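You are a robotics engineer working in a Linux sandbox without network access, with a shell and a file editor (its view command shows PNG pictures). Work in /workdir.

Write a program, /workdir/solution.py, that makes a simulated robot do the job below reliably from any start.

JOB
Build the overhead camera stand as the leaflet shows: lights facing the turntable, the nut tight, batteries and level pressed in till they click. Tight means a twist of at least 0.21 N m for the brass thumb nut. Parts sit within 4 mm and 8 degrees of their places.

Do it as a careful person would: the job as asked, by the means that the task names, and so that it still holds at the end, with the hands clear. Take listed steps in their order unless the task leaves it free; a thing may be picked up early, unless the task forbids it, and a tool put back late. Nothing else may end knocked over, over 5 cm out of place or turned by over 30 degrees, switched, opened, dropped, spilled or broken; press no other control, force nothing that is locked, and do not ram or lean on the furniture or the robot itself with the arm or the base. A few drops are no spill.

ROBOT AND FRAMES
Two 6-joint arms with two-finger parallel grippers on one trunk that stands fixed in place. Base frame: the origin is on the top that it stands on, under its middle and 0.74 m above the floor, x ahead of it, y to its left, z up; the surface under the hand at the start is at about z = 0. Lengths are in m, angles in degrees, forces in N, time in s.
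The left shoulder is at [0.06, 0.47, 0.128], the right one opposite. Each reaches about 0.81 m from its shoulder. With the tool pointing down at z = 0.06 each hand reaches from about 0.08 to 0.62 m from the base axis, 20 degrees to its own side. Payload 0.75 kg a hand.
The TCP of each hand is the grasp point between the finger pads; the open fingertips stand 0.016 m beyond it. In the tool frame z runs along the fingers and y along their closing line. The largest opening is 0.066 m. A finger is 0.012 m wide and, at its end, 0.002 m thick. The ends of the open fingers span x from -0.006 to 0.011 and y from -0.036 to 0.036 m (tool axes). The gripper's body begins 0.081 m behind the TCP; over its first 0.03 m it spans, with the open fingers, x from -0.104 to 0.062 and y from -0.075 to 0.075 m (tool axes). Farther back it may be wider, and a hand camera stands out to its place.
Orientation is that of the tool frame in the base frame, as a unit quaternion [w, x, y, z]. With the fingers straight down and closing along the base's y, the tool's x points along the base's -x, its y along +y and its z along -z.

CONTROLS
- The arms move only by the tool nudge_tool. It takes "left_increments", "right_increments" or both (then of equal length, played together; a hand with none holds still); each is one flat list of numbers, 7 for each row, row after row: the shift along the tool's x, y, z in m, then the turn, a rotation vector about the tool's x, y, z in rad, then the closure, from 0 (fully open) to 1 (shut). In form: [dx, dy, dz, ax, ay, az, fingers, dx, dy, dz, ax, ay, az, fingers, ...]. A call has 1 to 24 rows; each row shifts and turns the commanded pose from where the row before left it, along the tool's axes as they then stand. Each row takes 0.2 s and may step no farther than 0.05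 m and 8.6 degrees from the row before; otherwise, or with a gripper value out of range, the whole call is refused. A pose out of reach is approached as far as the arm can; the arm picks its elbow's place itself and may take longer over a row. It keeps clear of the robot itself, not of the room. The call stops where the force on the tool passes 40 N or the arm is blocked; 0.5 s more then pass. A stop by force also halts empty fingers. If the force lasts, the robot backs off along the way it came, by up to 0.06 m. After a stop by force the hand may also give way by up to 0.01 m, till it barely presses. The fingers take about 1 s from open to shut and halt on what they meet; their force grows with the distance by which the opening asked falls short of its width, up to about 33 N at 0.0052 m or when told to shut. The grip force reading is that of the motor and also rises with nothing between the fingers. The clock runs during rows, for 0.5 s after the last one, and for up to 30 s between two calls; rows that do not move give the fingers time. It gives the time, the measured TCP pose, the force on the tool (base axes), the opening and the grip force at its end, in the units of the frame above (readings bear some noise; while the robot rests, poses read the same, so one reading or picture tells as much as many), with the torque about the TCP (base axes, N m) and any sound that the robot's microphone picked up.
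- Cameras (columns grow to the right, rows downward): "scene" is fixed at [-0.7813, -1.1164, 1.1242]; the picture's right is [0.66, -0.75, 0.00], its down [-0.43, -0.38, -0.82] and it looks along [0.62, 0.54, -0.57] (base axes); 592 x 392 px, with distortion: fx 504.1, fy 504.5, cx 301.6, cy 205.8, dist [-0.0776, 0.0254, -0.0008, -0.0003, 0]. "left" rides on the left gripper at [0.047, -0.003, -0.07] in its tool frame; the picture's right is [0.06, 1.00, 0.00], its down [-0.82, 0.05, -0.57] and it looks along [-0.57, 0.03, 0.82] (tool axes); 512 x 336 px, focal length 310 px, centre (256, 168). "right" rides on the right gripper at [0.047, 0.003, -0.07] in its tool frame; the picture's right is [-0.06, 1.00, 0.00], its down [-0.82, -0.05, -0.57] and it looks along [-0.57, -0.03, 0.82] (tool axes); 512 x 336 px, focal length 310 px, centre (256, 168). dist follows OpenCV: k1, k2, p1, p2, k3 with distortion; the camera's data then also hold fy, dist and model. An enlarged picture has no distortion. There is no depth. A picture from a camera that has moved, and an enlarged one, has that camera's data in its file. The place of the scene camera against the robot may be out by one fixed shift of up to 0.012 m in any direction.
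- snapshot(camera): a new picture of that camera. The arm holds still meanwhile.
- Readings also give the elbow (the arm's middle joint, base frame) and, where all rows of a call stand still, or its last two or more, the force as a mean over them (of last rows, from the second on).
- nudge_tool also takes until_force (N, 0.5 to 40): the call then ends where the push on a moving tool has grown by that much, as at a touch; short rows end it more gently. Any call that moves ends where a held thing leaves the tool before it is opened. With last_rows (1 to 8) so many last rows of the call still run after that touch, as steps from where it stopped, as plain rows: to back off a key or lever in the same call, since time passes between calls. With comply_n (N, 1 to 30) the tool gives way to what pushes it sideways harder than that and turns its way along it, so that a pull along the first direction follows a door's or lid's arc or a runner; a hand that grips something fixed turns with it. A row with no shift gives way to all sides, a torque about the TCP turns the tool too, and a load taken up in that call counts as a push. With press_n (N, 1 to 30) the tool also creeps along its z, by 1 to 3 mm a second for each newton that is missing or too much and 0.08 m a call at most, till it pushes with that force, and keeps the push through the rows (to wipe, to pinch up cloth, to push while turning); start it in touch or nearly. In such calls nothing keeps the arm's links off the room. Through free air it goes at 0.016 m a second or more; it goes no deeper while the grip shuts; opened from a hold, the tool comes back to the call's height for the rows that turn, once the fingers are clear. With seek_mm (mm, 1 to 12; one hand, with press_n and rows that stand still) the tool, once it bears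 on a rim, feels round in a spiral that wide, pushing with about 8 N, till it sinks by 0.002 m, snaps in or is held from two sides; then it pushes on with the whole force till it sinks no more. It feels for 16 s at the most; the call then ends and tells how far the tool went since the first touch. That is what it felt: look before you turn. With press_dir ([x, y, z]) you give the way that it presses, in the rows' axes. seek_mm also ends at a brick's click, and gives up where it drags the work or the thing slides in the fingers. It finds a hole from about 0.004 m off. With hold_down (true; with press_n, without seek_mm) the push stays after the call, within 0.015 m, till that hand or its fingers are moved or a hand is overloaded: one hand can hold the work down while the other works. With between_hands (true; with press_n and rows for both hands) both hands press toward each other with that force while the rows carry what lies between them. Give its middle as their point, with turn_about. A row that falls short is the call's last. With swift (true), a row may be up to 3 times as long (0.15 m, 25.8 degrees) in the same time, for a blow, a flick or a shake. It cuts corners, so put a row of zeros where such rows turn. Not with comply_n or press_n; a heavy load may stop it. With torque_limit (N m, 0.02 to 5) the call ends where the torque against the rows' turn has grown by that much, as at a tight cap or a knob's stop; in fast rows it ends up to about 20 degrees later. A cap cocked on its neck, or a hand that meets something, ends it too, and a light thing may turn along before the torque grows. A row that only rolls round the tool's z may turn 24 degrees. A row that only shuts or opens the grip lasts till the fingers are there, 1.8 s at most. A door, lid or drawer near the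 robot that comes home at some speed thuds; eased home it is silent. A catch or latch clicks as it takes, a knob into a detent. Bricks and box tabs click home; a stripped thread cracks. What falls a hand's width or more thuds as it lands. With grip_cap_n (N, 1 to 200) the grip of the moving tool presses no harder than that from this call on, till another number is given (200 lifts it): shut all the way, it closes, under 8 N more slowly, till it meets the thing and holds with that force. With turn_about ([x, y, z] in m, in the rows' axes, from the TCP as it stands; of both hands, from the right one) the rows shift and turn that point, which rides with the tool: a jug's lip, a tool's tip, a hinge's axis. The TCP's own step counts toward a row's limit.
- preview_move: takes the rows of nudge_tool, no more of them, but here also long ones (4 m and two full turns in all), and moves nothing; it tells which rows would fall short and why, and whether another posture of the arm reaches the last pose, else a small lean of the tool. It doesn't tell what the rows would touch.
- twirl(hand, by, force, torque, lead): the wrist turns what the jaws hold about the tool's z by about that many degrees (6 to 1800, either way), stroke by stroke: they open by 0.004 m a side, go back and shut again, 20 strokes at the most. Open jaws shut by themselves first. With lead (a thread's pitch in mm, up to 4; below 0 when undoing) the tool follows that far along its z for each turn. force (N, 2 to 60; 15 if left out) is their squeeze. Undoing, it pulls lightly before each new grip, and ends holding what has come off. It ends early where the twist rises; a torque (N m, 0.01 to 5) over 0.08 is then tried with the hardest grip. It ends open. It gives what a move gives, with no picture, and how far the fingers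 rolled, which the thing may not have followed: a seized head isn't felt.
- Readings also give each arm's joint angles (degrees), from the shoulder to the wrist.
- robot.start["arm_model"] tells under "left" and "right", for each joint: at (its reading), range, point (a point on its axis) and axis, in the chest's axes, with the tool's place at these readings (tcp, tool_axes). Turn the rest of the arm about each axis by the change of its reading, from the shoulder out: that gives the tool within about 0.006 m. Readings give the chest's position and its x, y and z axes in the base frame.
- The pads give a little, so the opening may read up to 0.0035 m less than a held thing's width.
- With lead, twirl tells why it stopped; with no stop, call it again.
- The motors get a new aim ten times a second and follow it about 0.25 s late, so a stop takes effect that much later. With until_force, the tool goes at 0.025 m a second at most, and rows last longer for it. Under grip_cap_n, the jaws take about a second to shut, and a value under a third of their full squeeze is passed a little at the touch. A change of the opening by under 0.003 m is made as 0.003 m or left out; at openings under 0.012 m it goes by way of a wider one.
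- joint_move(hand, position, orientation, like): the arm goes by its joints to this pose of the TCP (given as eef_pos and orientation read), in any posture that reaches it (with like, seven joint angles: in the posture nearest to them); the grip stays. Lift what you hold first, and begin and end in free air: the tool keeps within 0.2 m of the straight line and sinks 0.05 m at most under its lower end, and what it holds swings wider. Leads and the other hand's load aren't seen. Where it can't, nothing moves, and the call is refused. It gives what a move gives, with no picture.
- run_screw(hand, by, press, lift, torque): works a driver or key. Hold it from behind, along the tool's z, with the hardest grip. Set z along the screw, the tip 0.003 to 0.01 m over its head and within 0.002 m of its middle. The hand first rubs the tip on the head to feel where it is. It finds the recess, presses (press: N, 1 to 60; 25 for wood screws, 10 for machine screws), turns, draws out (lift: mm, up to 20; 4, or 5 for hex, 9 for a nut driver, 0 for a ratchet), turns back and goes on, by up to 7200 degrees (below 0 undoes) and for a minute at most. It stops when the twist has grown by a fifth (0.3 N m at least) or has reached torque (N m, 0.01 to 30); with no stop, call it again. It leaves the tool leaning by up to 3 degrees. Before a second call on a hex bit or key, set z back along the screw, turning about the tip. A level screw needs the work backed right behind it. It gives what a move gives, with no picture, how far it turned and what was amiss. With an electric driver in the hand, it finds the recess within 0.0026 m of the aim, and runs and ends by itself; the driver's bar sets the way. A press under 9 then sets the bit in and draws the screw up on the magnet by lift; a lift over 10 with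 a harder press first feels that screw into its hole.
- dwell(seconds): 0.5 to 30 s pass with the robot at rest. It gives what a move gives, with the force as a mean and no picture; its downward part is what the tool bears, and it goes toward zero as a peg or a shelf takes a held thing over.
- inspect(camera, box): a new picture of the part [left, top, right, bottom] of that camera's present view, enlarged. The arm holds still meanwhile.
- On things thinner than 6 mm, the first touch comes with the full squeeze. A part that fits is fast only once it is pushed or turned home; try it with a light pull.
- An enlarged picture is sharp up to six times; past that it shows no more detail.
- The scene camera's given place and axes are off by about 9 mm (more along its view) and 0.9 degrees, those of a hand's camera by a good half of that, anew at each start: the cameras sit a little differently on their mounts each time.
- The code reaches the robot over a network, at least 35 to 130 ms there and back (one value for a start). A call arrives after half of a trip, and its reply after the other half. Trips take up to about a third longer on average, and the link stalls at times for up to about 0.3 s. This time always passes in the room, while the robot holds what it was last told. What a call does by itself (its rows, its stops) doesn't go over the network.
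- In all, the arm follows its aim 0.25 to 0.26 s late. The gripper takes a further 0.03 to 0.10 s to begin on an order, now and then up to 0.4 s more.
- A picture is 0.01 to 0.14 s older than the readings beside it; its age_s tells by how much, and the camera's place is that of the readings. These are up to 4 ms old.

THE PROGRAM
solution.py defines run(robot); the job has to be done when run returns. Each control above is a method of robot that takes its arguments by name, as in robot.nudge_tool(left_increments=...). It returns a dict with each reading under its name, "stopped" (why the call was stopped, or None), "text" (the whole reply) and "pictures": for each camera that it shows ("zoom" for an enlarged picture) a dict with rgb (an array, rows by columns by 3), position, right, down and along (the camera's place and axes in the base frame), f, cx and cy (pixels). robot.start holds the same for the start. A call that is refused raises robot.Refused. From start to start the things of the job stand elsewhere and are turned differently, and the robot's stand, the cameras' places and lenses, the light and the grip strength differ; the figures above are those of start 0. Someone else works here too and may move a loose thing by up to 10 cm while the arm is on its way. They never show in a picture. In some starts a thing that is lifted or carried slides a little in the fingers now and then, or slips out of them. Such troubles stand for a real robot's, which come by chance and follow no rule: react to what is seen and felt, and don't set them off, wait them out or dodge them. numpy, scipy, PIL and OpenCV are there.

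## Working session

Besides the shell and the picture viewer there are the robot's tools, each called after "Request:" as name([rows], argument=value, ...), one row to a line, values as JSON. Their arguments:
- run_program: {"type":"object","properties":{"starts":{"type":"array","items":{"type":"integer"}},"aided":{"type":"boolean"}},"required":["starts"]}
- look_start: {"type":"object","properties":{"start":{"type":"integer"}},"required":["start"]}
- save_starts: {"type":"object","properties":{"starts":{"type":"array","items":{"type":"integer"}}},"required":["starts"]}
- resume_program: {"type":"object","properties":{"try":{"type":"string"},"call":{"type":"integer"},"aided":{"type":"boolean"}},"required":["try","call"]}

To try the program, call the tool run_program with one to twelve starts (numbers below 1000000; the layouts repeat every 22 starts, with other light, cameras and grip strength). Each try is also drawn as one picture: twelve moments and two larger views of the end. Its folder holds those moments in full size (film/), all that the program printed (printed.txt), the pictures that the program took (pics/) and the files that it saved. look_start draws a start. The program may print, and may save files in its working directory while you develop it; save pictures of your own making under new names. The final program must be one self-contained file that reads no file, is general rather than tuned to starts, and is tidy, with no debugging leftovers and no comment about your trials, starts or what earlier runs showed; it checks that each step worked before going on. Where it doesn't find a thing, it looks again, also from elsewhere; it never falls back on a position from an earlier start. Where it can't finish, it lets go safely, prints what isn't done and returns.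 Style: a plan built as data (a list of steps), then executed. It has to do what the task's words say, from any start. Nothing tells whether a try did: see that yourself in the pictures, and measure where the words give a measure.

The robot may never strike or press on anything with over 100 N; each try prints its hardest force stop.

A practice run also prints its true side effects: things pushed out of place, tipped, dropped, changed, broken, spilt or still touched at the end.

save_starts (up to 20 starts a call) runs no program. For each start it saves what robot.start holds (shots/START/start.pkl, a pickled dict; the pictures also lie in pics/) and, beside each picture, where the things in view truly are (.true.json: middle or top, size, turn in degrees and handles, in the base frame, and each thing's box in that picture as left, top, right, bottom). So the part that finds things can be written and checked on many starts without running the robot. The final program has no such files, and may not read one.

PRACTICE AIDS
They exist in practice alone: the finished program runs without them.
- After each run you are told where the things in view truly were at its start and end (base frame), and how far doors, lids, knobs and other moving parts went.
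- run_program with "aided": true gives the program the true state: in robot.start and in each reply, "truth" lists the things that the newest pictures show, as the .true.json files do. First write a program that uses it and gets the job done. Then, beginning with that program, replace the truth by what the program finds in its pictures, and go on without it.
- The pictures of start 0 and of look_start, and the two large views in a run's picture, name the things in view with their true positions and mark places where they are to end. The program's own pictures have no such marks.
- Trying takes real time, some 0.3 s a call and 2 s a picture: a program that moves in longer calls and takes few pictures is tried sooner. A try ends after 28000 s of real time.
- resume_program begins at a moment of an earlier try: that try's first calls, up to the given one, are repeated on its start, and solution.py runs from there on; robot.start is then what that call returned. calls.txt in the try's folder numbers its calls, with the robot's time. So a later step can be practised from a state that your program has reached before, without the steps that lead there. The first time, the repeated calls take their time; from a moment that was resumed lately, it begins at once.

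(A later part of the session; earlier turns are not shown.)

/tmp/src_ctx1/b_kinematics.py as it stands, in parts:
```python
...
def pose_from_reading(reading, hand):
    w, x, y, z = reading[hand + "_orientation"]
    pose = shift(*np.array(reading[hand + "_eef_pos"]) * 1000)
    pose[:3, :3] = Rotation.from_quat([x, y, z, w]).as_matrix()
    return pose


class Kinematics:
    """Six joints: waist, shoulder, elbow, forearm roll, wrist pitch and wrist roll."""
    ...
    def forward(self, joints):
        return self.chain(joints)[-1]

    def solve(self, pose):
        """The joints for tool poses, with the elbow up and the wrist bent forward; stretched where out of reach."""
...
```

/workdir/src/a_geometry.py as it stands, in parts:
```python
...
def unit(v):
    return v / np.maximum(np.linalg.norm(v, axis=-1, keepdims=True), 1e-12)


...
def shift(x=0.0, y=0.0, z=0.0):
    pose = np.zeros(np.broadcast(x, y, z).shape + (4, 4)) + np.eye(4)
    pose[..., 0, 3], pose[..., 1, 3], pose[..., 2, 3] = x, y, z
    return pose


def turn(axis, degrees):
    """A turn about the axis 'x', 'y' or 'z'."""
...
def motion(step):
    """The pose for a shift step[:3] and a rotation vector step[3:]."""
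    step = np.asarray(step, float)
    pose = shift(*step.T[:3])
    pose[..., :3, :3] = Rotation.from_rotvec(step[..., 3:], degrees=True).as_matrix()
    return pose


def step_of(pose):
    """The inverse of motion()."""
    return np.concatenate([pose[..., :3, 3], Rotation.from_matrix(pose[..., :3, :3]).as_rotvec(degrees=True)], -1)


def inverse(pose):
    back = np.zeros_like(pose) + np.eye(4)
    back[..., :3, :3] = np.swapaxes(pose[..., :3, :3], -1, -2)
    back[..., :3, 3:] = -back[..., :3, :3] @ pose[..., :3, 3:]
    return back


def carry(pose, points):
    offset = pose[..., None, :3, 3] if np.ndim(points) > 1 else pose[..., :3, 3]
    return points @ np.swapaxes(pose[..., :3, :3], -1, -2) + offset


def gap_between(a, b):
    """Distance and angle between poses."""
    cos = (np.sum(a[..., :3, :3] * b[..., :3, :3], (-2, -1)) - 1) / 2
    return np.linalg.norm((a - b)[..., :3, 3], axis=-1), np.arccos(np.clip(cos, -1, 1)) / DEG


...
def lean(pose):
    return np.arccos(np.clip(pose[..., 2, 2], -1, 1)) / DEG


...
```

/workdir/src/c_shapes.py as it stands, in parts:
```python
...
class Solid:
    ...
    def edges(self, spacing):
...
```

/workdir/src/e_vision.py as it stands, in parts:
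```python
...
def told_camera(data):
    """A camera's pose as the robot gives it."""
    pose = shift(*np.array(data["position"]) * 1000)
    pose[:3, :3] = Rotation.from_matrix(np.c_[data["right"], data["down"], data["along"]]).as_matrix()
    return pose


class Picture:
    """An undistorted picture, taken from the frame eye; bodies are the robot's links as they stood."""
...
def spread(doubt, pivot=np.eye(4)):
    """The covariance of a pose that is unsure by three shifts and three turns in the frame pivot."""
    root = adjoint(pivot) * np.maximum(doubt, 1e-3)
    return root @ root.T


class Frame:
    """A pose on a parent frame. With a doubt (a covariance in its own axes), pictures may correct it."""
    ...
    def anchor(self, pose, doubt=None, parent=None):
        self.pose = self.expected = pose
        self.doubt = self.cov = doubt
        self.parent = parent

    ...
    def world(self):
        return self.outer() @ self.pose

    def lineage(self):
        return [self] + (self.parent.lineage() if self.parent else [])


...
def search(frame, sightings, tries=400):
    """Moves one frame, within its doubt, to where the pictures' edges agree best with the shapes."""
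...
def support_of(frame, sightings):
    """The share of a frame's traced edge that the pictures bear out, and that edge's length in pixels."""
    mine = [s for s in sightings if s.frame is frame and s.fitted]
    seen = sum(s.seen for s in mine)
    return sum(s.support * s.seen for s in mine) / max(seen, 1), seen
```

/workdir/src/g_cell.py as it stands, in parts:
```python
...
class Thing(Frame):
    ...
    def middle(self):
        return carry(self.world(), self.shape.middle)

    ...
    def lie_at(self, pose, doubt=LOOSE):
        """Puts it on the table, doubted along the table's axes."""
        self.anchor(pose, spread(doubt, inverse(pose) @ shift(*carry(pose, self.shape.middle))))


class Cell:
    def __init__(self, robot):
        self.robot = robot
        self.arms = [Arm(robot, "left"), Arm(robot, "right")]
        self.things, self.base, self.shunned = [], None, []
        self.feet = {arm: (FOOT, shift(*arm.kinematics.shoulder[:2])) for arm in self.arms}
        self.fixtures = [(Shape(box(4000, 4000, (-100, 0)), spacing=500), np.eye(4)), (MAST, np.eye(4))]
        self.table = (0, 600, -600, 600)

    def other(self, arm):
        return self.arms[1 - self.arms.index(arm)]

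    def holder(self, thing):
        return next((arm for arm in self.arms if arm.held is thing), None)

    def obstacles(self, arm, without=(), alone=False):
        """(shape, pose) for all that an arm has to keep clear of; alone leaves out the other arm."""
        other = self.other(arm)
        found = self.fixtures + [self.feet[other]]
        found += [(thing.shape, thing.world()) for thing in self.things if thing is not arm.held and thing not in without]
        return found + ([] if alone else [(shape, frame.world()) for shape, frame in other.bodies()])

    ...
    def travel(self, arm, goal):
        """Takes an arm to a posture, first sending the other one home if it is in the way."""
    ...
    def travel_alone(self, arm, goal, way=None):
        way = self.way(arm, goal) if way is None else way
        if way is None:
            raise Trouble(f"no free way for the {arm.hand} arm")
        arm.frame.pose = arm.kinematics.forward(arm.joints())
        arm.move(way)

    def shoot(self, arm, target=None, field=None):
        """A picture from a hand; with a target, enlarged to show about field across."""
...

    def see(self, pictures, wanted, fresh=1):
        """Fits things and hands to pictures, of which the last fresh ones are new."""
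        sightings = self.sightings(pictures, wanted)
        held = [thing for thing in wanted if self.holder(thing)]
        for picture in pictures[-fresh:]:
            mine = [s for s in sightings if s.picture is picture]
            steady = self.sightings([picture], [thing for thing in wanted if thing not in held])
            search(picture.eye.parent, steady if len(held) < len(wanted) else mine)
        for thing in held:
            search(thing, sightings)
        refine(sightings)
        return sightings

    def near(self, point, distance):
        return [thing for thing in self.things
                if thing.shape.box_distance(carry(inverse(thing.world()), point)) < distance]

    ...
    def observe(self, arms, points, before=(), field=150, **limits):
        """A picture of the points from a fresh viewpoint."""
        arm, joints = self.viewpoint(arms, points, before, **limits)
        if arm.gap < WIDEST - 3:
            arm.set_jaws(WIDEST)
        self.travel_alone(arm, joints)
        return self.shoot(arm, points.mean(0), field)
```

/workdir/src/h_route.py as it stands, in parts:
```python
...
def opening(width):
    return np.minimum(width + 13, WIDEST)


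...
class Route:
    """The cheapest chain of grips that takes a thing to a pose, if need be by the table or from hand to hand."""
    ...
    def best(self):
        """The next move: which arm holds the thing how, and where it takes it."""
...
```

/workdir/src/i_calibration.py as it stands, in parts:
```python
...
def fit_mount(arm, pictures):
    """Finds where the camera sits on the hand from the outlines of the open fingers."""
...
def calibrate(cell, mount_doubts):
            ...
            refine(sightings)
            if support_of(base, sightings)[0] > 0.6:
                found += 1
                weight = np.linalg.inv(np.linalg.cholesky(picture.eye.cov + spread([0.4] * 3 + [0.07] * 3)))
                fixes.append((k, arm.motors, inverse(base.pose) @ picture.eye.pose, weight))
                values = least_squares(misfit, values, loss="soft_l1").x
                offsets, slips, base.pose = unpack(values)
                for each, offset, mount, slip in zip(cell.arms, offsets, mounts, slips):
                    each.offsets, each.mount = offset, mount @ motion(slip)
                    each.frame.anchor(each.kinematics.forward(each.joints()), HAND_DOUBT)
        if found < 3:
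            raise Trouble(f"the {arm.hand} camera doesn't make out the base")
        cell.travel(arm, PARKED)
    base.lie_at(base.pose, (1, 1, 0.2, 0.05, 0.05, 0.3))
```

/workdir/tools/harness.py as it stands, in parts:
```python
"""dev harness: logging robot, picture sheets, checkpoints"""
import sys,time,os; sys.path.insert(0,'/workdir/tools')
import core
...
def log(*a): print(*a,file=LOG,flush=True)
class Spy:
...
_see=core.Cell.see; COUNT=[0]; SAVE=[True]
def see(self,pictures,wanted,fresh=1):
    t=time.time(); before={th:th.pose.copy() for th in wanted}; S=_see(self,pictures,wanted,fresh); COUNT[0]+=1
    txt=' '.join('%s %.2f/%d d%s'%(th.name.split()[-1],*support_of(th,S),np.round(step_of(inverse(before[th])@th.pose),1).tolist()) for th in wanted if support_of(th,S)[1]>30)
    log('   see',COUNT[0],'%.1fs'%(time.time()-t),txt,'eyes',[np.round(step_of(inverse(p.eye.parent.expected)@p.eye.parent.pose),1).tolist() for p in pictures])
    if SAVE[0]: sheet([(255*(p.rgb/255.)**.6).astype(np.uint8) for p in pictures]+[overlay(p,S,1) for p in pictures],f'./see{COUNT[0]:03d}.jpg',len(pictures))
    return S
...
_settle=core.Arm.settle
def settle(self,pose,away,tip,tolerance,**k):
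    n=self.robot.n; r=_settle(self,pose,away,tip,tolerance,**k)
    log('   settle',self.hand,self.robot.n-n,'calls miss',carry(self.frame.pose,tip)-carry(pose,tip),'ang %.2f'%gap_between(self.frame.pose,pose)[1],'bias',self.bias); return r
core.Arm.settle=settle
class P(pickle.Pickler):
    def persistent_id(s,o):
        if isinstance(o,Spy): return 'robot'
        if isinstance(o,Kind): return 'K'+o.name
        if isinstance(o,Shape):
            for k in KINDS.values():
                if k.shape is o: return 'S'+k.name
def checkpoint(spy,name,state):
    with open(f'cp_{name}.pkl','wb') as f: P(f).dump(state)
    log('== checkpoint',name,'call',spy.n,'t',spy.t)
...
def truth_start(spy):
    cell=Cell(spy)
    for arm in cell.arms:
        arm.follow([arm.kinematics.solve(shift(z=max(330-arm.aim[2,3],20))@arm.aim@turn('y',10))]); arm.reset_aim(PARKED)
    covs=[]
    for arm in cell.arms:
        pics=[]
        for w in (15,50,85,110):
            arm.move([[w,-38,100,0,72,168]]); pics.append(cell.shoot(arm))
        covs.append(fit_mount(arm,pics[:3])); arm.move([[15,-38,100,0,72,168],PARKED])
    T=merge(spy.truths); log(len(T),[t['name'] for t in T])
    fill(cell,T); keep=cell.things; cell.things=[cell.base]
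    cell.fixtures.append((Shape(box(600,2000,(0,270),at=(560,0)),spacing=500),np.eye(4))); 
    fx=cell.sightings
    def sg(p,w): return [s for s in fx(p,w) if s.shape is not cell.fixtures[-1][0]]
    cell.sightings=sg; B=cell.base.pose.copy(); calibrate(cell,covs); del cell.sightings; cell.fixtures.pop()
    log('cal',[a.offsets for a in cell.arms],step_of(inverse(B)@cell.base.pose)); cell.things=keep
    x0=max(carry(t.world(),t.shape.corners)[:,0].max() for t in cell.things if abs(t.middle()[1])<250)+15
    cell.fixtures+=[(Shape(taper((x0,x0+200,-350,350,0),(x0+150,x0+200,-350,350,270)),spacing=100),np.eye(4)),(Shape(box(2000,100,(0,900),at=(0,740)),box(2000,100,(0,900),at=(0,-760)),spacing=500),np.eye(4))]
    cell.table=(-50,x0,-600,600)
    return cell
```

```bash
cd /workdir; cp -r src /tmp/src_ctx2
cat > src/f_arm.py <<'EOF'
# ---------------------------------------------------------------- one arm with its hand and camera

HAND_DOUBT = spread((2, 2, 2, 0.4, 0.4, 0.4))
PARKED = np.array([0.0, -30, 100, 0, 80, 0])
FRICTION = np.array([0.13, 0.5, 0.55, 0.2, 0.15, 0.5])


class Trouble(Exception):
    """Something went wrong that another try may mend."""


class Arm:
    """Knows where its hand truly is: the motors' angles plus fixed offsets, corrected locally by pictures.

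    The joints trail their orders. So each order leads the goal by the friction, in degrees, and by a learnt bias.
    """

    def __init__(self, robot, hand):
        self.robot, self.hand, self.peer, self.held = robot, hand, None, None
        self.kinematics = Kinematics(robot.start, hand)
        self.aim = pose_from_reading(robot.start, hand)
        self.mount = inverse(self.aim) @ told_camera(robot.start["pictures"][hand])
        self.whole = Picture(robot.start["pictures"][hand], None)
        self.offsets, self.bias, self.play = np.zeros((3, 6))
        self.motors = self.goal = self.kinematics.solve(self.aim)
        self.frame, self.closure, self.clicks = Frame(self.aim), 0.0, 0
        self.note(robot.start)

    def note(self, reply):
        drift = self.drift()
        self.motors = self.kinematics.solve(pose_from_reading(reply, self.hand))
        self.gap, self.torque = reply[self.hand + "_finger_gap"] * 1000, np.array(reply[self.hand + "_torque"])
        self.frame.anchor(drift @ self.kinematics.forward(self.joints()), HAND_DOUBT)

    def moved(self, reply):
        """Takes in the reply to a move. Earlier pictures keep the frame that the hand had then."""
        self.frame = copy(self.frame)
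        if self.held:
            self.held.parent = self.frame
        self.clicks += "click" in reply["text"]
        self.note(reply)
        self.peer.note(reply)

    def joints(self):
        return self.motors + self.offsets

    def drift(self):
        return self.frame.pose @ inverse(self.kinematics.forward(self.joints()))

    def joints_for(self, pose):
        return self.kinematics.solve(inverse(self.drift()) @ pose)

    def goal_pose(self):
        return self.drift() @ self.kinematics.forward(self.goal)

    def leeway(self, joints):
        return np.minimum(self.kinematics.leeway(joints), self.kinematics.leeway(joints - self.offsets))

    def bodies(self):
        """(shape, frame) for each link."""
        chain = self.kinematics.chain(self.joints())
        return [(FINGERS[side], Frame(shift(y=side * self.gap / 2), parent=self.frame)) for side in FINGERS] + [
            (HAND, self.frame), (LOWER_ARM, Frame(chain[2])), (TOP_ARM, Frame(chain[1]))]

    def order(self, joints):
        self.play, self.goal = np.clip(self.play + (joints - self.goal) / 0.2, -1, 1), joints
        return joints - self.offsets + self.bias + self.play * FRICTION

    def reset_aim(self, joints):
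        """Goes a short way in free air by an absolute order, so that the commanded pose is known."""
        pose = self.kinematics.forward(self.order(joints))
        self.moved(self.robot.joint_move(hand=self.hand, position=(pose[:3, 3] / 1000).tolist(),
                                         orientation=np.roll(Rotation.from_matrix(pose[:3, :3]).as_quat(), 1).tolist()))
        self.aim = pose

    def send(self, poses, **options):
        """Commands these poses, one to a row. Tells why it was stopped, if it was."""
        for first in range(0, len(poses), 24):
            aims = np.concatenate([[self.aim], poses[first:first + 24]])
            steps = step_of(inverse(aims[:-1]) @ aims[1:]) * np.repeat([0.001, DEG], 3)
            rows = np.c_[steps.round(7), np.full(len(steps), self.closure)]
            reply = self.robot.nudge_tool(**{self.hand + "_increments": rows.ravel().tolist()}, **options)
            self.aim = aims[-1]
            self.moved(reply)
            stopped = reply["stopped"] or ("out of reach" if "out of reach" in reply["text"] else None)
            if stopped or "press_n" in options:
                self.aim, self.goal = pose_from_reading(reply, self.hand), self.joints()
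                return stopped
        return None

    def follow(self, path, stride=45.0, **options):
        """Moves through joint angles, in rows that the robot takes."""
        orders, poses = [self.kinematics.solve(self.aim), *map(self.order, path)], []
        for here, there in zip(orders, orders[1:]):
            rows = 1
            while True:
                stretch = self.kinematics.forward(np.linspace(here, there, rows + 1))
                distance, angle = gap_between(stretch[:-1], stretch[1:])
                if distance.max() < stride and angle.max() < 8.3 and np.abs(there - here).max() < 12 * rows:
                    break
                rows += 1
            poses += list(stretch[1:])
        return self.send(poses, **options)

    def move(self, path, stride=45.0):
        stopped = self.follow(path, stride)
        if stopped:
            raise Trouble(f"the {self.hand} arm was stopped ({stopped})")

    def learn(self, gain):
        """Corrects the bias by what the last move through free air missed."""
        self.bias = np.clip(self.bias + gain * np.clip(self.goal - self.joints(), -2.5, 2.5), -6, 6)

    def line(self, start, end, stride):
        """Joint angles along a straight line, with both its ends."""
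        step = step_of(inverse(start) @ end)
        rows = int(max(np.linalg.norm(step[:3]) / stride, np.linalg.norm(step[3:]) / 4)) + 1
        path = self.joints_for(start @ motion(np.linspace(0, 1, rows + 1)[:, None] * step))
        if self.leeway(path).min() < min(-3, self.leeway(self.goal) - 1) or np.abs(path - self.goal).max() > 90:
            raise Trouble(f"the {self.hand} arm can't reach there")
        return path

    def glide(self, pose, stride=8.0):
        path = self.line(self.goal_pose(), pose, stride)
        self.move([0.8 * path[0] + 0.2 * path[1], *path[1:]])

    def run_in(self, start, end, slack=0.7):
        """Runs along a line. Each joint first takes up its slack, which makes the run much the same each time."""
        path = self.line(start, end, 5.0)
        back = np.where(path[0] < path[-1], -slack, slack)
        self.move([path[0] + back, path[0] + back, path[0] + back / 2, *path])

    def settle(self, start, end, tip, tolerance, tries=4):
        """Repeats a run through free air until the hand's point tip ends where it should, sideways above all."""
        way = unit((end - start)[:3, 3])
        for gain in (0.9, 0.7, 0.5, 0.5, 0.5, 0.5)[:tries]:
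            self.run_in(start, end)
            miss = carry(self.frame.pose, tip) - carry(end, tip)
            close = np.linalg.norm(miss - 0.6 * (miss @ way) * way) < tolerance
            self.learn(0.5 if close else gain)
            if close:
                return

    def set_jaws(self, gap):
        self.closure = float(np.clip(1 - gap / WIDEST, 0, 1))
        self.send([self.aim])
EOF
python - <<'EOF'
import re
p='/workdir/src/g_cell.py'; s=open(p).read()
s=s.replace('''        self.things, self.base, self.shunned = [], None, []
''','''        self.arms[0].peer, self.arms[1].peer = self.arms[::-1]
        self.things, self.base, self.shunned = [], None, []
''')
s=s.replace('''    def other(self, arm):
        return self.arms[1 - self.arms.index(arm)]

''','')
s=s.replace('self.other(arm)','arm.peer')
s=s.replace('''        arm.move(way)
''','''        arm.move(way)
        arm.learn(0.4)
''')
s=s.replace('''    def see(self, pictures, wanted, fresh=1):
        """Fits things and hands to pictures, of which the last fresh ones are new."""
''','''    def see(self, pictures, wanted, unsure=()):
        """Fits things and hands to pictures; held and unsure things are searched for within their doubt."""
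''')
s=s.replace("for picture in pictures[-fresh:]:","for picture in pictures:")
s=s.replace('''        for thing in held:
            search(thing, sightings)''','''        for thing in dict.fromkeys([*unsure, *held]):
            search(thing, sightings)''')
open(p,'w').write(s)
p='/workdir/src/i_calibration.py'; s=open(p).read()
s=s.replace('''                    each.offsets, each.mount = offset, mount @ motion(slip)
''','''                    each.goal = each.goal + offset - each.offsets
                    each.offsets, each.mount = offset, mount @ motion(slip)
''')
open(p,'w').write(s)
EOF
grep -n "other" src/g_cell.py src/h_route.py src/i_calibration.py | head -20; sed -n 1,200p runs/009_start11/log.txt | cut -c1-230 | sed -n 1,60p
```

```text
src/g_cell.py:11:    """Something on the table, in a hand or on another thing; built tells that it is in its final place."""
src/g_cell.py:44:        """(shape, pose) for all that an arm has to keep clear of; alone leaves out the other arm."""
src/g_cell.py:45:        other = arm.peer
src/g_cell.py:46:        found = self.fixtures + [self.feet[other]]
src/g_cell.py:48:        return found + ([] if alone else [(shape, frame.world()) for shape, frame in other.bodies()])
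src/g_cell.py:96:        """Takes an arm to a posture, first sending the other one home if it is in the way."""
src/g_cell.py:97:        other = arm.peer
src/g_cell.py:98:        links = [(shape, frame.world()) for shape, frame in other.bodies()]
src/g_cell.py:100:        way = None if crowded and not other.held else self.way(arm, goal)
src/g_cell.py:101:        if way is None and not other.held and np.abs(other.joints() - PARKED).max() > 5:
src/g_cell.py:102:            self.travel_alone(other, PARKED)
src/h_route.py:38:    def check(self, index, with_other_arm=False):
src/h_route.py:45:            obstacles = cell.obstacles(arm, [thing], alone=not with_other_arm)
src/h_route.py:85:        start.check(0, with_other_arm=bool(self.holder))
   ! 3 nudge_tool None right hand out of reach, approached as far as the arm can: row 3 (row 3: joint 5 at its end (1 is at the shoulder); short by 0.017 m and 2.0 degrees)|right joints allow a turn about the tool's z of: [110.0, 
17 ['stand base', 'turntable', 'camera column', 'camera arm', 'small camera', 'light post', 'panel light', 'daylight diffuser', 'light post', 'panel light', 'daylight diffuser', 'white bounce card', 'black bounce card', 'brass thu
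cal [array([-0.51, -0.21, -0.09,  0.41,  0.36,  2.31]), array([ 0.47,  0.02,  0.47, -0.26, -2.79,  1.6 ])] [-0.82  3.86  0.19  0.    0.    0.8 ]
== checkpoint cal call 60 t 127.8
## turntable 127.8
   see 1 0.1s turntable 0.91/1127 d[-1.6, 3.1, 0.0, -0.1, -0.1, -0.0] eyes [[1.2, -1.9, 0.4, -0.1, 0.0, 0.0]]
   settle right 3 calls miss [ 0.43  0.18 -0.47] ang 0.17 bias [-0.21  0.05 -0.27 -0.09 -0.02  0.44]
   see 2 0.1s turntable 0.91/643 d[-0.2, -0.3, 0.0, -0.0, -0.1, -0.0] eyes [[-0.2, -0.0, 0.2, -0.1, 0.0, -0.0]]
  took right 2.6 tilt 2.361362057832679
  to seat
   see 3 0.8s turntable 0.86/3050 d[-1.2, 0.3, 0.9, 0.1, 0.6, -0.2] base 0.89/3128 d[-0.7, -0.1, 0.0, -0.0, 0.0, -0.0] eyes [[-1.5, 0.3, 0.5, -0.1, -0.3, -0.0], [-0.5, 0.5, 0.2, 0.2, -0.3, 0.1], [-0.3, 0.7, 1.6, -0.6, 0.7, -0.1]]
   settle right 5 calls miss [-0.92 -1.34 -2.77] ang 0.38 bias [ 0.37 -0.37 -0.47  0.16 -0.06 -0.36]
   see 4 0.5s turntable 0.89/1817 d[-0.1, -0.1, 0.5, -0.4, -0.3, -0.0] base 0.91/1496 d[-0.3, -0.4, -0.0, 0.0, 0.0, 0.0] eyes [[-1.9, 1.3, -0.2, 0.3, -0.6, 0.2], [-0.1, -0.4, -1.1, -0.1, -0.1, -0.2]]
   settle right 5 calls miss [ 0.61  0.12 -0.84] ang 0.09 bias [ 0.46 -0.44 -0.07  0.04 -0.19 -0.3 ]
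   see 5 0.5s turntable 0.89/1823 d[0.1, 0.0, -0.1, 0.1, -0.1, 0.0] base 0.92/1483 d[-0.3, -0.4, -0.0, 0.0, 0.0, 0.0] eyes [[-2.0, 1.3, -0.3, 0.2, -0.7, 0.2], [-0.4, -0.3, 0.2, -0.1, 0.1, -0.1]]
    lined rel [-0.49 -0.33  9.38  0.16 -0.08 -0.02] F [0.1, -0.4, 0.8] gap 2.6
    cmd 5.5 rel [-0.11  0.17  5.87  0.27 -0.07  0.1 ] F [-0.3, 1.3, 1.0] gap 2.6
    cmd 0.5 rel [-0.31 -0.72  1.67  0.27 -0.07  0.1 ] F [0.0, 1.0, 0.7] gap 2.6
    cmd -4.0 rel [-0.16 -0.92  0.49  0.16 -0.09  0.1 ] F [0.9, -0.5, 8.6] gap 2.6
   see 6 0.4s turntable 0.89/1815 d[-0.2, -0.1, 0.2, -0.2, 0.1, -0.0] base 0.91/1751 d[-0.2, -0.3, -0.0, 0.0, 0.0, -0.0] eyes [[-1.8, 0.9, -0.7, 0.2, -0.6, 0.2], [-0.5, -0.1, -0.3, -0.0, -0.0, -0.1]]
    seen rel [-0.08 -1.04  0.94  0.02  0.02  0.23] F [0.9, -0.5, 8.6] gap 2.6
   see 7 0.3s turntable 0.88/1891 d[0.0, -0.2, 0.6, -0.1, -0.3, 0.0] base 0.92/1945 d[-0.2, -0.2, -0.0, -0.0, 0.0, 0.1] eyes [[-1.6, 0.5, -0.6, 0.1, -0.6, 0.1], [-0.1, -0.1, -0.5, 0.2, 0.1, 0.2]]
== checkpoint turntable call 101 t 187.4
## white card 187.4
   see 8 0.3s diffuser 0.65/444 d[0.5, 0.1, -0.1, 0.7, -0.6, 1.1] rack 0.80/1580 d[1.6, 4.2, -0.0, -0.3, 0.2, 0.7] card 0.90/518 d[0.6, -0.2, -0.2, 0.9, -0.7, -0.2] card 0.83/526 d[0.2, -0.3, -0.3, 1.0, -0.3, -0.9] eyes [[1.3, -2.
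   settle right 2 calls miss [-0.11  0.26 -0.35] ang 0.23 bias [ 0.33 -1.3   0.32  0.37 -0.25 -0.53]
   see 9 0.3s diffuser 0.87/236 d[0.2, 0.4, -0.0, -0.6, 0.1, -0.6] rack 0.88/574 d[-0.0, -0.5, 0.0, 0.1, 0.1, 0.2] card 0.94/364 d[-0.2, 0.2, -0.0, -0.5, -0.2, 0.0] card 0.98/353 d[0.7, 0.4, -0.1, -0.1, 0.6, 0.9] eyes [[-0.4, 0.3,
  took right 3.0 tilt 44.988044053264616
  to seat
   see 10 0.8s turntable 0.85/2081 d[0.5, -0.1, -0.3, -0.0, 0.0, -0.0] card 0.83/1722 d[-0.6, 0.9, -1.1, 0.4, -0.0, -0.1] base 0.85/5980 d[0.5, 0.7, 0.0, 0.0, 0.0, -0.1] eyes [[0.4, 1.7, 1.1, 0.0, 0.2, 0.1], [0.3, 0.5, -0.3, -0.5,
   settle right 5 calls miss [0.59 0.7  2.36] ang 0.50 bias [ 0.45 -0.62  0.23  0.49 -0.18 -0.47]
   see 11 0.4s turntable 0.85/1482 d[-0.2, -0.1, -0.2, -0.1, 0.6, 0.0] card 0.94/896 d[0.3, -0.9, -0.7, -0.7, -0.2, 0.2] base 0.85/3130 d[-0.0, 0.1, -0.0, 0.0, -0.0, -0.0] eyes [[0.8, 0.6, -0.3, -0.4, 0.1, 0.0], [0.2, 0.3, -0.7, -
   settle right 5 calls miss [1.76 0.68 3.84] ang 0.47 bias [ 0.43 -1.04  0.77  0.49 -0.48 -0.77]
   see 12 0.5s turntable 0.85/1479 d[0.0, -0.0, 0.0, 0.0, -0.0, -0.0] card 0.93/894 d[-0.2, 1.5, -0.5, 1.0, 0.2, 0.0] base 0.87/3127 d[-0.0, 0.2, 0.0, 0.0, -0.0, -0.0] eyes [[1.1, 0.4, 0.3, -0.4, -0.0, 0.0], [-0.1, 0.1, 0.1, -0.1,
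    lined rel [-0.43 -0.39 19.72  0.72 -0.24 -0.  ] F [1.1, 0.5, 3.0] gap 3.0
    cmd 11.5 rel [ 0.07  0.28  9.23  0.5   0.   -0.03] F [3.6, 2.7, 2.1] gap 3.0
    cmd 6.5 rel [-0.78  1.33  1.37  0.44  0.2   0.23] F [4.1, 5.1, 0.5] gap 3.0
    cmd 1.5 rel [-0.08  0.85 -1.14  0.13 -0.05  0.32] F [5.7, 5.6, 5.4] gap 3.0
    cmd -3.5 rel [ 1.39 -0.   -1.49 -0.07 -0.43  0.29] F [5.2, 3.6, 7.5] gap 3.0
    cmd -4.0 rel [ 2.01 -0.14 -1.46 -0.04 -0.7   0.24] F [3.4, 2.7, 4.5] gap 3.0
   see 13 0.5s turntable 0.98/866 d[0.0, 0.1, 0.1, -0.2, -0.1, -0.0] card 0.95/912 d[-1.0, -0.4, 0.8, -0.2, 0.7, 0.1] base 0.90/2581 d[-0.1, 0.1, 0.0, 0.0, -0.0, -0.0] eyes [[1.1, 0.3, 0.6, -0.4, -0.0, 0.0], [0.1, 0.4, -0.6, -0.1,
    seen rel [ 0.59 -0.87 -0.18 -0.25  0.05  0.3 ] F [3.4, 2.7, 4.5] gap 3.0
   see 14 0.5s turntable 0.94/1080 d[0.1, -0.1, 0.2, 0.2, -0.5, 0.0] card 0.92/1045 d[-0.4, 0.1, -0.2, 1.1, -0.1, 0.2] base 0.90/3123 d[-0.1, 0.1, 0.0, 0.0, -0.0, -0.1] eyes [[1.1, 0.1, 0.9, -0.4, -0.1, 0.0], [-0.3, -0.1, -0.1, -0
== checkpoint white_card call 145 t 255.1
## black card 255.1
   see 15 0.2s rack 0.72/1035 d[-0.4, -0.0, -0.1, -0.1, -0.1, 0.4] card 0.88/367 d[-0.3, 0.4, -0.0, -0.3, -0.2, 0.1] eyes [[-0.2, 0.1, -5.2, 0.1, 0.1, 0.0]]
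   settle right 3 calls miss [-0.16 -0.    0.35] ang 0.19 bias [ 0.26 -0.12  0.19  0.26 -0.51 -0.58]
   see 16 0.1s rack 0.70/902 d[-0.1, -0.4, 0.0, 0.0, -0.1, -0.1] card 0.97/391 d[0.6, -0.1, 0.2, -0.3, -1.1, -0.2] eyes [[-0.1, 0.2, 1.6, -0.0, 0.1, -0.0]]
  took right 3.0 tilt 1.5411850688764162
  to seat
   see 17 0.8s turntable 0.86/2502 d[0.2, 0.2, -0.3, 0.4, 0.2, -0.0] card 0.72/1764 d[-1.7, -1.6, -1.8, -0.7, 0.7, -1.3] base 0.83/5985 d[0.4, -0.1, -0.0, 0.0, 0.0, 0.0] eyes [[0.0, -0.1, -0.3, -0.1, -0.0, 0.0], [-1.8, 0.6, -1.1, 
   settle right 5 calls miss [ 0.52 -0.12  1.33] ang 0.09 bias [ 0.43 -0.48  0.21  0.08 -0.27 -0.39]
   see 18 0.5s turntable 0.88/1551 d[-0.0, 0.3, -0.3, 0.1, 0.1, 0.0] card 0.81/1012 d[-0.1, -0.4, 1.2, -0.4, 0.3, 0.3] base 0.88/3143 d[-0.1, 0.0, -0.0, 0.0, -0.0, -0.1] eyes [[-1.5, -0.2, -0.8, -0.0, 0.1, -0.1], [0.5, 1.0, -0.9, 
    lined rel [ 0.29  0.16 19.93 -0.32 -0.16  0.39] F [0.0, 0.1, 0.8] gap 3.0
    cmd 11.5 rel [-0.37  2.44 12.78  0.08  0.14  0.64] F [0.4, 1.0, 7.6] gap 3.0
    cmd 6.5 rel [ 1.45  2.73 12.61  0.13 -0.27  0.64] F [0.6, 1.4, 11.7] gap 3.0
    cmd 1.5 rel [ 2.24  2.74 12.67  0.13 -0.78  0.64] F [1.4, 0.4, 16.3] gap 3.0
   see 19 0.5s turntable 0.88/1340 d[-0.2, -0.1, -0.0, -0.0, 0.1, -0.0] card 0.80/1234 d[-0.9, 0.8, 0.2, 0.6, 0.7, 0.2] base 0.85/2366 d[-0.2, -0.1, -0.0, -0.0, -0.0, 0.0] eyes [[-0.3, -0.5, -0.9, -0.1, -0.1, -0.1], [-0.1, -0.4, -
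    seen rel [ 1.47  2.83 13.39  0.61 -0.16  0.67] F [1.4, 0.4, 16.3] gap 3.0
   see 20 0.5s turntable 0.86/1324 d[0.0, 0.0, 0.1, -0.1, 0.1, -0.0] card 0.27/1172 d[0.4, 0.2, 0.0, -0.4, 0.4, -0.0] base 0.85/2668 d[-0.1, -0.0, -0.0, -0.0, -0.0, -0.1] eyes [[-0.6, -0.1, -0.7, -0.0, -0.0, -0.1], [0.2, 0.0, 0.2,
```

```bash
cd /workdir; cat > src/j_skills.py <<'EOF'
# ---------------------------------------------------------------- taking, passing on and setting down


class Missing(Trouble):
    """A thing isn't where it was thought to be."""

    def __init__(self, thing):
        super().__init__(f"the {thing.name} is not where it was")
        self.thing = thing


def confirm(cell, pictures, things, point):
    """Fits the things, with what they stand on and what is near the point; they have to be there."""
    wanted = {frame for thing in things + cell.near(point, 60) for frame in thing.lineage() if isinstance(frame, Thing)}
    unsure = [frame for thing in things for frame in thing.lineage()[::-1] if frame in wanted and not frame.built]
    sightings = cell.see(pictures, wanted, unsure)
    for thing in things:
        support, seen = support_of(thing, sightings)
        if support < 0.4 and seen > 60:
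            raise Missing(thing)
    for thing in wanted:
        if not thing.built:
            thing.expected = thing.pose
    return sightings


def close_view(cell, arm, thing):
    return cell.shoot(arm, thing.middle(), 2.6 * thing.shape.reach + 60)


def take(cell, move, thing):
    """Grips a thing and lifts it, or takes it over from the other hand."""
    arm, grip, giver = move.arm, move.grip, cell.holder(thing)

    def short(distance):
        return thing.world() @ grip @ shift(z=-distance)

    if arm.gap < WIDEST - 3:
        arm.set_jaws(WIDEST)
    cell.travel(arm, arm.kinematics.solve(short(STAND_OFF)))
    confirm(cell, [close_view(cell, arm, thing)], [thing], thing.middle())
    arm.set_jaws(opening(move.width))
    points = carry(inverse(grip), thing.shape.edges.point)
    entry = min(21 - points[np.abs(points[:, 0] - PAD[0]) < 22, 2].min(), 35)
    arm.settle(short(entry + 15), short(entry), PAD, 1.2)
    confirm(cell, [cell.shoot(arm)], [thing], thing.middle())
    for _ in range(3):
        arm.run_in(short(entry + 15), short(0))
        miss = step_of(inverse(short(0)) @ arm.frame.pose)
        if np.all(np.abs(miss[:3]) < [1.8, 1.5, 2.2]):
            break
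        arm.learn(0.7)
        arm.glide(short(entry + 15))
    arm.set_jaws(0)
    if not max(move.width - 4.5, 0.5) < arm.gap < move.width + 2:
        cell.shunned.append(short(0))
        let_go(arm, opening(move.width))
        raise Trouble(f"the fingers didn't close on the {thing.name}")
    if giver:
        let_go(giver, giver.gap + 14)
    grip = grip @ motion(miss * [1, 0, 1, 0, 1, 0])
    arm.held, thing.built = thing, False
    thing.anchor(inverse(grip), spread(IN_HAND, grip @ shift(*PAD)), arm.frame)
    if not giver:
        arm.glide(shift(z=LIFT) @ arm.goal_pose(), 6)


def let_go(arm, gap):
    """Opens the fingers and draws them back."""
    arm.held = None
    arm.set_jaws(gap)
    arm.glide(arm.goal_pose() @ shift(z=-STAND_OFF))


def set_down(cell, arm, pose):
    """Stands the held thing on the table."""
    thing = arm.held

    def over(height):
        return shift(z=height) @ pose @ inverse(thing.pose)

    cell.travel(arm, arm.kinematics.solve(over(40)))
    confirm(cell, [cell.shoot(arm)], [thing], thing.middle())
    arm.settle(over(30), over(10), PAD, 1.5)
    arm.run_in(over(30), over(-2.5))
    thing.lie_at(shift(*(thing.middle() - carry(pose, thing.shape.middle))[:2]) @ pose)
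    let_go(arm, arm.gap + 14)
    confirm(cell, [close_view(cell, arm, thing)], [thing], thing.middle())


def bring(cell, thing, goal, lift):
    """Gets a thing into a hand that can put it at goal. Gives that arm and the pose to put it in."""
    for _ in range(5):
        if not cell.holder(thing):
            take(cell, Route(cell, thing, goal, lift, False).best(), thing)
        move = Route(cell, thing, goal, lift, True).best()
        if move.to == "seat":
            return move.arm, move.pose
        if move.to == "table":
            set_down(cell, move.arm, move.pose)
        else:
            cell.travel(move.arm, move.arm.kinematics.solve(move.pose @ inverse(thing.pose)))
            take(cell, Route(cell, thing, goal, lift, False).best(), thing)
    raise Trouble(f"no grip that takes the {thing.name} to its place")


# ---------------------------------------------------------------- putting a part into its seat


class Fitting:
    """One hand lowers its part into a seat, whose mouth lies that much higher, while the other hand's camera watches."""

    def __init__(self, cell, arm, seat, mouth):
        self.cell, self.arm, self.thing, self.seat, self.mouth = cell, arm, arm.held, seat, mouth
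        self.watching = False

    def over(self, height):
        """The hand's pose with the part that high over its seat."""
        return shift(z=height) @ self.seat.world() @ inverse(self.thing.pose)

    def offset(self):
        return step_of(inverse(self.seat.world()) @ self.thing.world())

    def mating_points(self):
        """Points on the part's lower end and on the rim that it goes into."""
        radius = np.linalg.norm(self.thing.shape.corners[:, :2], axis=1).max() + 8
        own = self.thing.shape.edges.point
        own = own[(own[:, 2] < 25 + max(self.mouth - self.offset()[2], 0)) & (np.linalg.norm(own[:, :2], axis=1) < 60)]
        rim = carry(inverse(self.seat.pose), self.seat.parent.shape.edges.point)
        rim = rim[(np.linalg.norm(rim[:, :2], axis=1) < radius) & (rim[:, 2] > self.mouth - 15)]
        return np.vstack([carry(frame.world(), points[np.linspace(0, len(points) - 1, 24).astype(int)])
                          for frame, points in ((self.thing, own), (self.seat, rim))])

    def look(self):
        """Measures the part against its seat from three sides."""
        cell, observer, points = self.cell, self.arm.peer, self.mating_points()
        field = 2.2 * self.thing.shape.reach + 70
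        pictures = [cell.shoot(observer, points.mean(0), field)] if self.watching else []
        while len(pictures) < 2:
            pictures.append(cell.observe([observer], points, pictures, field))
        self.watching = True
        confirm(cell, pictures + [cell.shoot(self.arm)], [self.thing, self.seat.parent], points.mean(0))

    def line_up(self):
        """Rehearses the way down, ending just over the mouth, until it leads to the mouth's middle."""
        start, tip = self.mouth + 22, self.thing.pose[:3, 3]
        self.arm.settle(self.over(start), self.over(self.mouth + 8), tip, 1.5)
        for _ in range(3):
            before = self.offset()
            self.look()
            sure = np.linalg.norm((self.offset() - before)[:3]) < 3
            self.arm.settle(self.over(start), self.over(self.mouth + (4 if sure else 6)), tip, 0.6, 5)
            if sure:
                return

    def wiggle(self, height):
        """Circles a little with a light push, so that the part finds its way in."""
        around = turn("z", np.arange(0, 721, 45))[:, :3, 0] * (3.5 * np.sin(np.linspace(0, np.pi, 17)) ** 0.7)[:, None]
        self.arm.move(self.arm.joints_for(shift(*around.T) @ self.over(height)))

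    def enter(self):
        """Gets the part's lower end into the mouth."""
        inside = max(self.mouth - 6, -2)
        for _ in range(5):
            self.line_up()
            self.arm.run_in(self.over(self.mouth + 22), self.over(inside))
            if self.offset()[2] > self.mouth - 3:
                self.wiggle(inside)
            self.look()
            offset = self.offset()
            if offset[2] < self.mouth - 2.5 and np.linalg.norm(offset[:2]) < 2:
                return
            self.arm.glide(shift(z=self.mouth + 22 - inside) @ self.arm.goal_pose())
        raise Trouble(f"the {self.thing.name} doesn't go in")

    def lower(self):
        """Goes on down, till the part bears or sticks."""
        height = max(self.mouth - 6, -2)
        while height > -2:
            height = max(height - 8, -2)
            self.arm.glide(self.over(height), 4)
            if self.offset()[2] > max(height, 0) + 3.5:
                self.wiggle(height)
            if self.offset()[2] > max(height, 0) + 6:
                return

    def release(self):
        """Lets go and looks where the part has come to rest."""
        pose = self.seat.pose @ shift(z=max(self.offset()[2], 0) / 2)
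        self.thing.anchor(pose, spread((0.8, 0.8, 2 + self.offset()[2] ** 2 / 9, 1.5, 1.5, 2)), self.seat.parent)
        let_go(self.arm, self.arm.gap + 12)
        self.look()

    def seated(self):
        offset = self.offset()
        return np.linalg.norm(offset[:2]) < 2.5 and offset[2] < 2 and np.linalg.norm(offset[3:5]) < 5
EOF
python - <<'EOF'
p='/workdir/tools/harness.py'; s=open(p).read()
s=s.replace("def see(self,pictures,wanted,fresh=1):","def see(self,pictures,wanted,fresh=()):")
s=s.replace("""def settle(self,pose,away,tip,tolerance,**k):
    n=self.robot.n; r=_settle(self,pose,away,tip,tolerance,**k)""","""def settle(self,start,pose,tip,*a):
    n=self.robot.n; r=_settle(self,start,pose,tip,*a)""")
s=s.replace("""class P(pickle""","""def traced(cls,name):
    f=getattr(cls,name)
    def g(self,*a):
        r=f(self,*a); R=self.arm.robot.last
        log('  ',name,'call',self.arm.robot.n,'off',self.offset().round(1),'F',R[self.arm.hand+'_wrist_force'],'gap %.1f'%self.arm.gap); return r
    setattr(cls,name,g)
for n in 'look line_up wiggle enter lower release'.split(): traced(core.Fitting,n)
_take=core.take
def take(cell,m,th):
    log('  take',th.name,m.arm.hand,'to',m.to,'tilt %.0f'%(180-lean(th.world()@m.grip)),'pad',carry(m.grip,PAD).round(0),'call',cell.robot.n); _take(cell,m,th); log('  took gap',m.arm.gap)
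core.take=take
_ri=core.Arm.run_in
def run_in(self,start,end,*a):
    _ri(self,start,end,*a); log('      run',(carry(self.frame.pose,PAD)-carry(end,PAD)).round(1))
core.Arm.run_in=run_in
class P(pickle""")
s=s.replace("""        arm.follow([arm.kinematics.solve(shift(z=max(330-arm.aim[2,3],20))@arm.aim@turn('y',10))]); arm.reset_aim(PARKED)
    covs=[]""","""        arm.follow([arm.motors+[0,-14,0,0,0,0]]); arm.reset_aim(PARKED)
    covs=[]; SV=[]""")
s=s.replace("""        for w in (15,50,85,110):
            arm.move([[w,-38,100,0,72,168]]); pics.append(cell.shoot(arm))
        covs.append(fit_mount(arm,pics[:3])); arm.move([[15,-38,100,0,72,168],PARKED])""","""        for w,r in ((15,168),(40,168),(65,168),(90,168),(112,168),(15,90),(0,-90)):
            arm.move([np.array([w,-38,100,0,72,r])]); arm.learn(.4); pics.append(cell.shoot(arm)); SV.append((arm.hand,arm.motors,pics[-1].rgb,pics[-1].f,pics[-1].centre))
        covs.append(fit_mount(arm,pics[:3])); arm.move([PARKED])""")
s=s.replace("""cell.things=keep
""","""cell.things=keep
    pickle.dump((SV,T,[(a.offsets,a.mount) for a in cell.arms],cell.base.pose,spy.start),open('survey.pkl','wb'))
""")
s=s.replace("""cell.table=(-50,x0,-600,600)""","""cell.table=(-50,x0,-600,600); cell.base.built=True""")
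open(p,'w').write(s)
EOF
cat > solution.py <<'EOF'
import sys; sys.path.insert(0,'/workdir/tools')
from harness import *
import traceback
def run(robot):
    spy=Spy(robot); cell=truth_start(spy); done={'base':cell.base}
    checkpoint(spy,'cal',(cell,done))
    try:
      for step in PLAN[:9]:
        log('##',step.title,spy.t)
        goal=done[step.on].world()@step.seat
        th=min([t for t in cell.things if t.kind is step.kind and not t.built],key=lambda t:np.linalg.norm(t.middle()-goal[:3,3]))
        arm,pose=core.bring(cell,th,goal,step.mouth+30)
        seat=Frame(inverse(done[step.on].world())@pose,parent=done[step.on])
        f=Fitting(cell,arm,seat,step.mouth)
        cell.travel(arm,arm.kinematics.solve(f.over(step.mouth+30)))
        f.enter(); f.lower(); f.release(); log('  SEATED',f.seated())
        if not f.seated(): break
        th.anchor(seat.pose,spread(SEATED),done[step.on]); th.built=True; done[step.title]=th
        checkpoint(spy,step.title.replace(' ','_'),(cell,done))
    except Exception: log(traceback.format_exc())
EOF
OMP_NUM_THREADS=1 python -c "
import sys; sys.path.insert(0,'tools'); import core"
```

```text
(no output)
```

Request:
run_program(starts=[11,4,0], aided=true)

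```text
start 11: the program ran to its end; ended at 507 s after 264 calls; force stops 0; side effects: none; picture: runs/012_start11/film.png
truly, at the start (base frame, m): stand base middle [0.267, 0.03, 0.031], turned -90.0 degrees; turntable middle [0.245, -0.23, 0.014], turned -97.0 degrees; camera column middle [0.291, 0.384, 0.1], turned -84.0 degrees; camera arm middle [0.089, 0.269, 0.009], turned 2.0 degrees; small camera middle [0.418, -0.253, 0.025], turned -176.0 degrees; light post middle [0.236, 0.379, 0.046], turned -84.0 degrees; panel light middle [0.171, 0.293, 0.025], turned -85.0 degrees; daylight diffuser middle [0.272, -0.424, 0.038], turned -59.0 degrees; light post middle [0.346, 0.39, 0.046], turned -84.0 degrees; panel light middle [0.422, 0.268, 0.025], turned 146.0 degrees; daylight diffuser middle [0.31, -0.402, 0.038], turned -59.0 degrees; white bounce card middle [0.348, -0.38, 0.049], turned -59.0 degrees; black bounce card middle [0.386, -0.357, 0.049], turned -59.0 degrees; brass thumb nut middle [0.037, -0.306, 0.008], turned -180.0 degrees; bubble level middle [0.092, -0.23, 0.008], turned -6.0 degrees; light battery middle [0.277, 0.248, 0.007], turned -76.0 degrees
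truly, at the end (base frame, m): stand base middle [0.267, 0.03, 0.031], turned -90.0 degrees; turntable middle [0.24, 0.031, 0.025], turned 102.0 degrees; camera column middle [0.291, 0.384, 0.1], turned -84.0 degrees; camera arm middle [0.089, 0.269, 0.009], turned 2.0 degrees; light post middle [0.24, 0.155, 0.051], turned 89.0 degrees; panel light middle [0.171, 0.293, 0.025], turned -85.0 degrees; daylight diffuser middle [0.271, -0.425, 0.038], turned -60.0 degrees; light post middle [0.242, -0.06, 0.044], turned 10.0 degrees; panel light middle [0.422, 0.268, 0.025], turned 146.0 degrees; daylight diffuser middle [0.308, -0.402, 0.038], turned -60.0 degrees; white bounce card middle [0.319, 0.103, 0.054], turned -55.0 degrees; black bounce card middle [0.322, -0.043, 0.053], turned 55.0 degrees; brass thumb nut middle [0.037, -0.306, 0.008], turned -180.0 degrees; bubble level middle [0.092, -0.23, 0.008], turned -6.0 degrees; light battery middle [0.277, 0.248, 0.007], turned -76.0 degrees; light battery middle [0.414, 0.048, 0.007], turned 63.0 degrees

start 4: the program ran to its end; ended at 316 s after 165 calls; force stops 0; side effects: rig black is still touched; picture: runs/012_start4/film.png
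truly, at the start (base frame, m): stand base middle [0.318, 0.18, 0.031], turned -90.0 degrees; turntable middle [0.196, -0.046, 0.014], turned -177.0 degrees; camera column middle [0.225, 0.619, 0.1], turned -91.0 degrees; camera arm middle [0.306, 0.412, 0.009], turned -99.0 degrees; small camera middle [0.477, 0.078, 0.025], turned -170.0 degrees; light post middle [0.17, 0.62, 0.046], turned -91.0 degrees; panel light middle [0.403, 0.601, 0.025], turned -22.0 degrees; daylight diffuser middle [0.265, -0.231, 0.038], turned -79.0 degrees; light post middle [0.28, 0.618, 0.046], turned -91.0 degrees; panel light middle [0.417, 0.505, 0.025], turned 166.0 degrees; daylight diffuser middle [0.309, -0.223, 0.038], turned -79.0 degrees; white bounce card middle [0.352, -0.214, 0.049], turned -79.0 degrees; black bounce card middle [0.395, -0.206, 0.049], turned -79.0 degrees; brass thumb nut middle [0.537, -0.078, 0.008], turned -84.0 degrees; bubble level middle [0.5, -0.199, 0.008], turned -41.0 degrees; light battery middle [0.211, 0.514, 0.007], turned -177.0 degrees
truly, at the end (base frame, m): stand base middle [0.317, 0.18, 0.031], turned -90.0 degrees; turntable middle [0.29, 0.18, 0.025], turned 63.0 degrees; camera column middle [0.225, 0.619, 0.1], turned -91.0 degrees; camera arm middle [0.306, 0.412, 0.009], turned -99.0 degrees; small camera middle [0.477, 0.078, 0.025], turned -170.0 degrees; panel light middle [0.403, 0.601, 0.025], turned -22.0 degrees; light post middle [0.28, 0.618, 0.046], turned -91.0 degrees; panel light middle [0.417, 0.505, 0.025], turned 166.0 degrees; white bounce card middle [0.371, 0.251, 0.054], turned -55.0 degrees; black bounce card middle [0.371, 0.108, 0.061], turned 55.0 degrees; brass thumb nut middle [0.537, -0.078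, 0.008], turned -84.0 degrees; bubble level middle [0.5, -0.199, 0.008], turned -41.0 degrees; light battery middle [0.056, 0.302, 0.007], turned 100.0 degrees; camera stand leaflet middle [0.634, 0.169, 0.133], turned -90.0 degrees; card block middle [0.33, -0.218, 0.014], turned -79.0 degrees

start 0: the program ran to its end; ended at 557 s after 296 calls; force stops 0; side effects: rig light1 is still touched; picture: runs/012_start0/film.png
truly, at the start (base frame, m): stand base middle [0.309, -0.063, 0.031], turned -88.0 degrees; turntable middle [0.075, -0.29, 0.014], turned 117.0 degrees; camera column middle [0.255, 0.37, 0.1], turned -93.0 degrees; camera arm middle [0.369, 0.149, 0.009], turned 93.0 degrees; small camera middle [0.487, -0.317, 0.025], turned 124.0 degrees; light post middle [0.2, 0.373, 0.046], turned -93.0 degrees; panel light middle [0.41, 0.428, 0.025], turned -120.0 degrees; daylight diffuser middle [0.278, -0.425, 0.038], turned -66.0 degrees; light post middle [0.309, 0.367, 0.046], turned -93.0 degrees; panel light middle [0.316, 0.243, 0.025], turned -170.0 degrees; daylight diffuser middle [0.318, -0.407, 0.038], turned -66.0 degrees; white bounce card middle [0.358, -0.388, 0.049], turned -66.0 degrees; black bounce card middle [0.398, -0.37, 0.049], turned -66.0 degrees; brass thumb nut middle [0.461, 0.026, 0.008], turned 109.0 degrees; light battery middle [0.041, 0.144, 0.007], turned 117.0 degrees; post block middle [0.255, 0.37, 0.015], turned -3.0 degrees
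truly, at the end (base frame, m): stand base middle [0.309, -0.063, 0.031], turned -88.0 degrees; turntable middle [0.282, -0.065, 0.025], turned -43.0 degrees; camera column middle [0.254, 0.37, 0.1], turned -93.0 degrees; camera arm middle [0.369, 0.149, 0.009], turned 93.0 degrees; small camera middle [0.487, -0.317, 0.025], turned 124.0 degrees; light post middle [0.287, -0.189, 0.051], turned 94.0 degrees; panel light middle [0.41, 0.428, 0.025], turned -120.0 degrees; daylight diffuser middle [0.279, -0.424, 0.038], turned -66.0 degrees; light post middle [0.277, 0.06, 0.051], turned 92.0 degrees; panel light middle [0.271, 0.06, 0.107], turned 92.0 degrees; daylight diffuser middle [0.319, -0.406, 0.038], turned -66.0 degrees; white bounce card middle [0.36, 0.011, 0.054], turned -53.0 degrees; black bounce card middle [0.364, -0.134, 0.054], turned 58.0 degrees; brass thumb nut middle [0.461, 0.026, 0.008], turned 109.0 degrees; light battery middle [0.298, 0.429, 0.007], turned 47.0 degrees; light battery middle [0.041, 0.144, 0.007], turned 117.0 degrees
```

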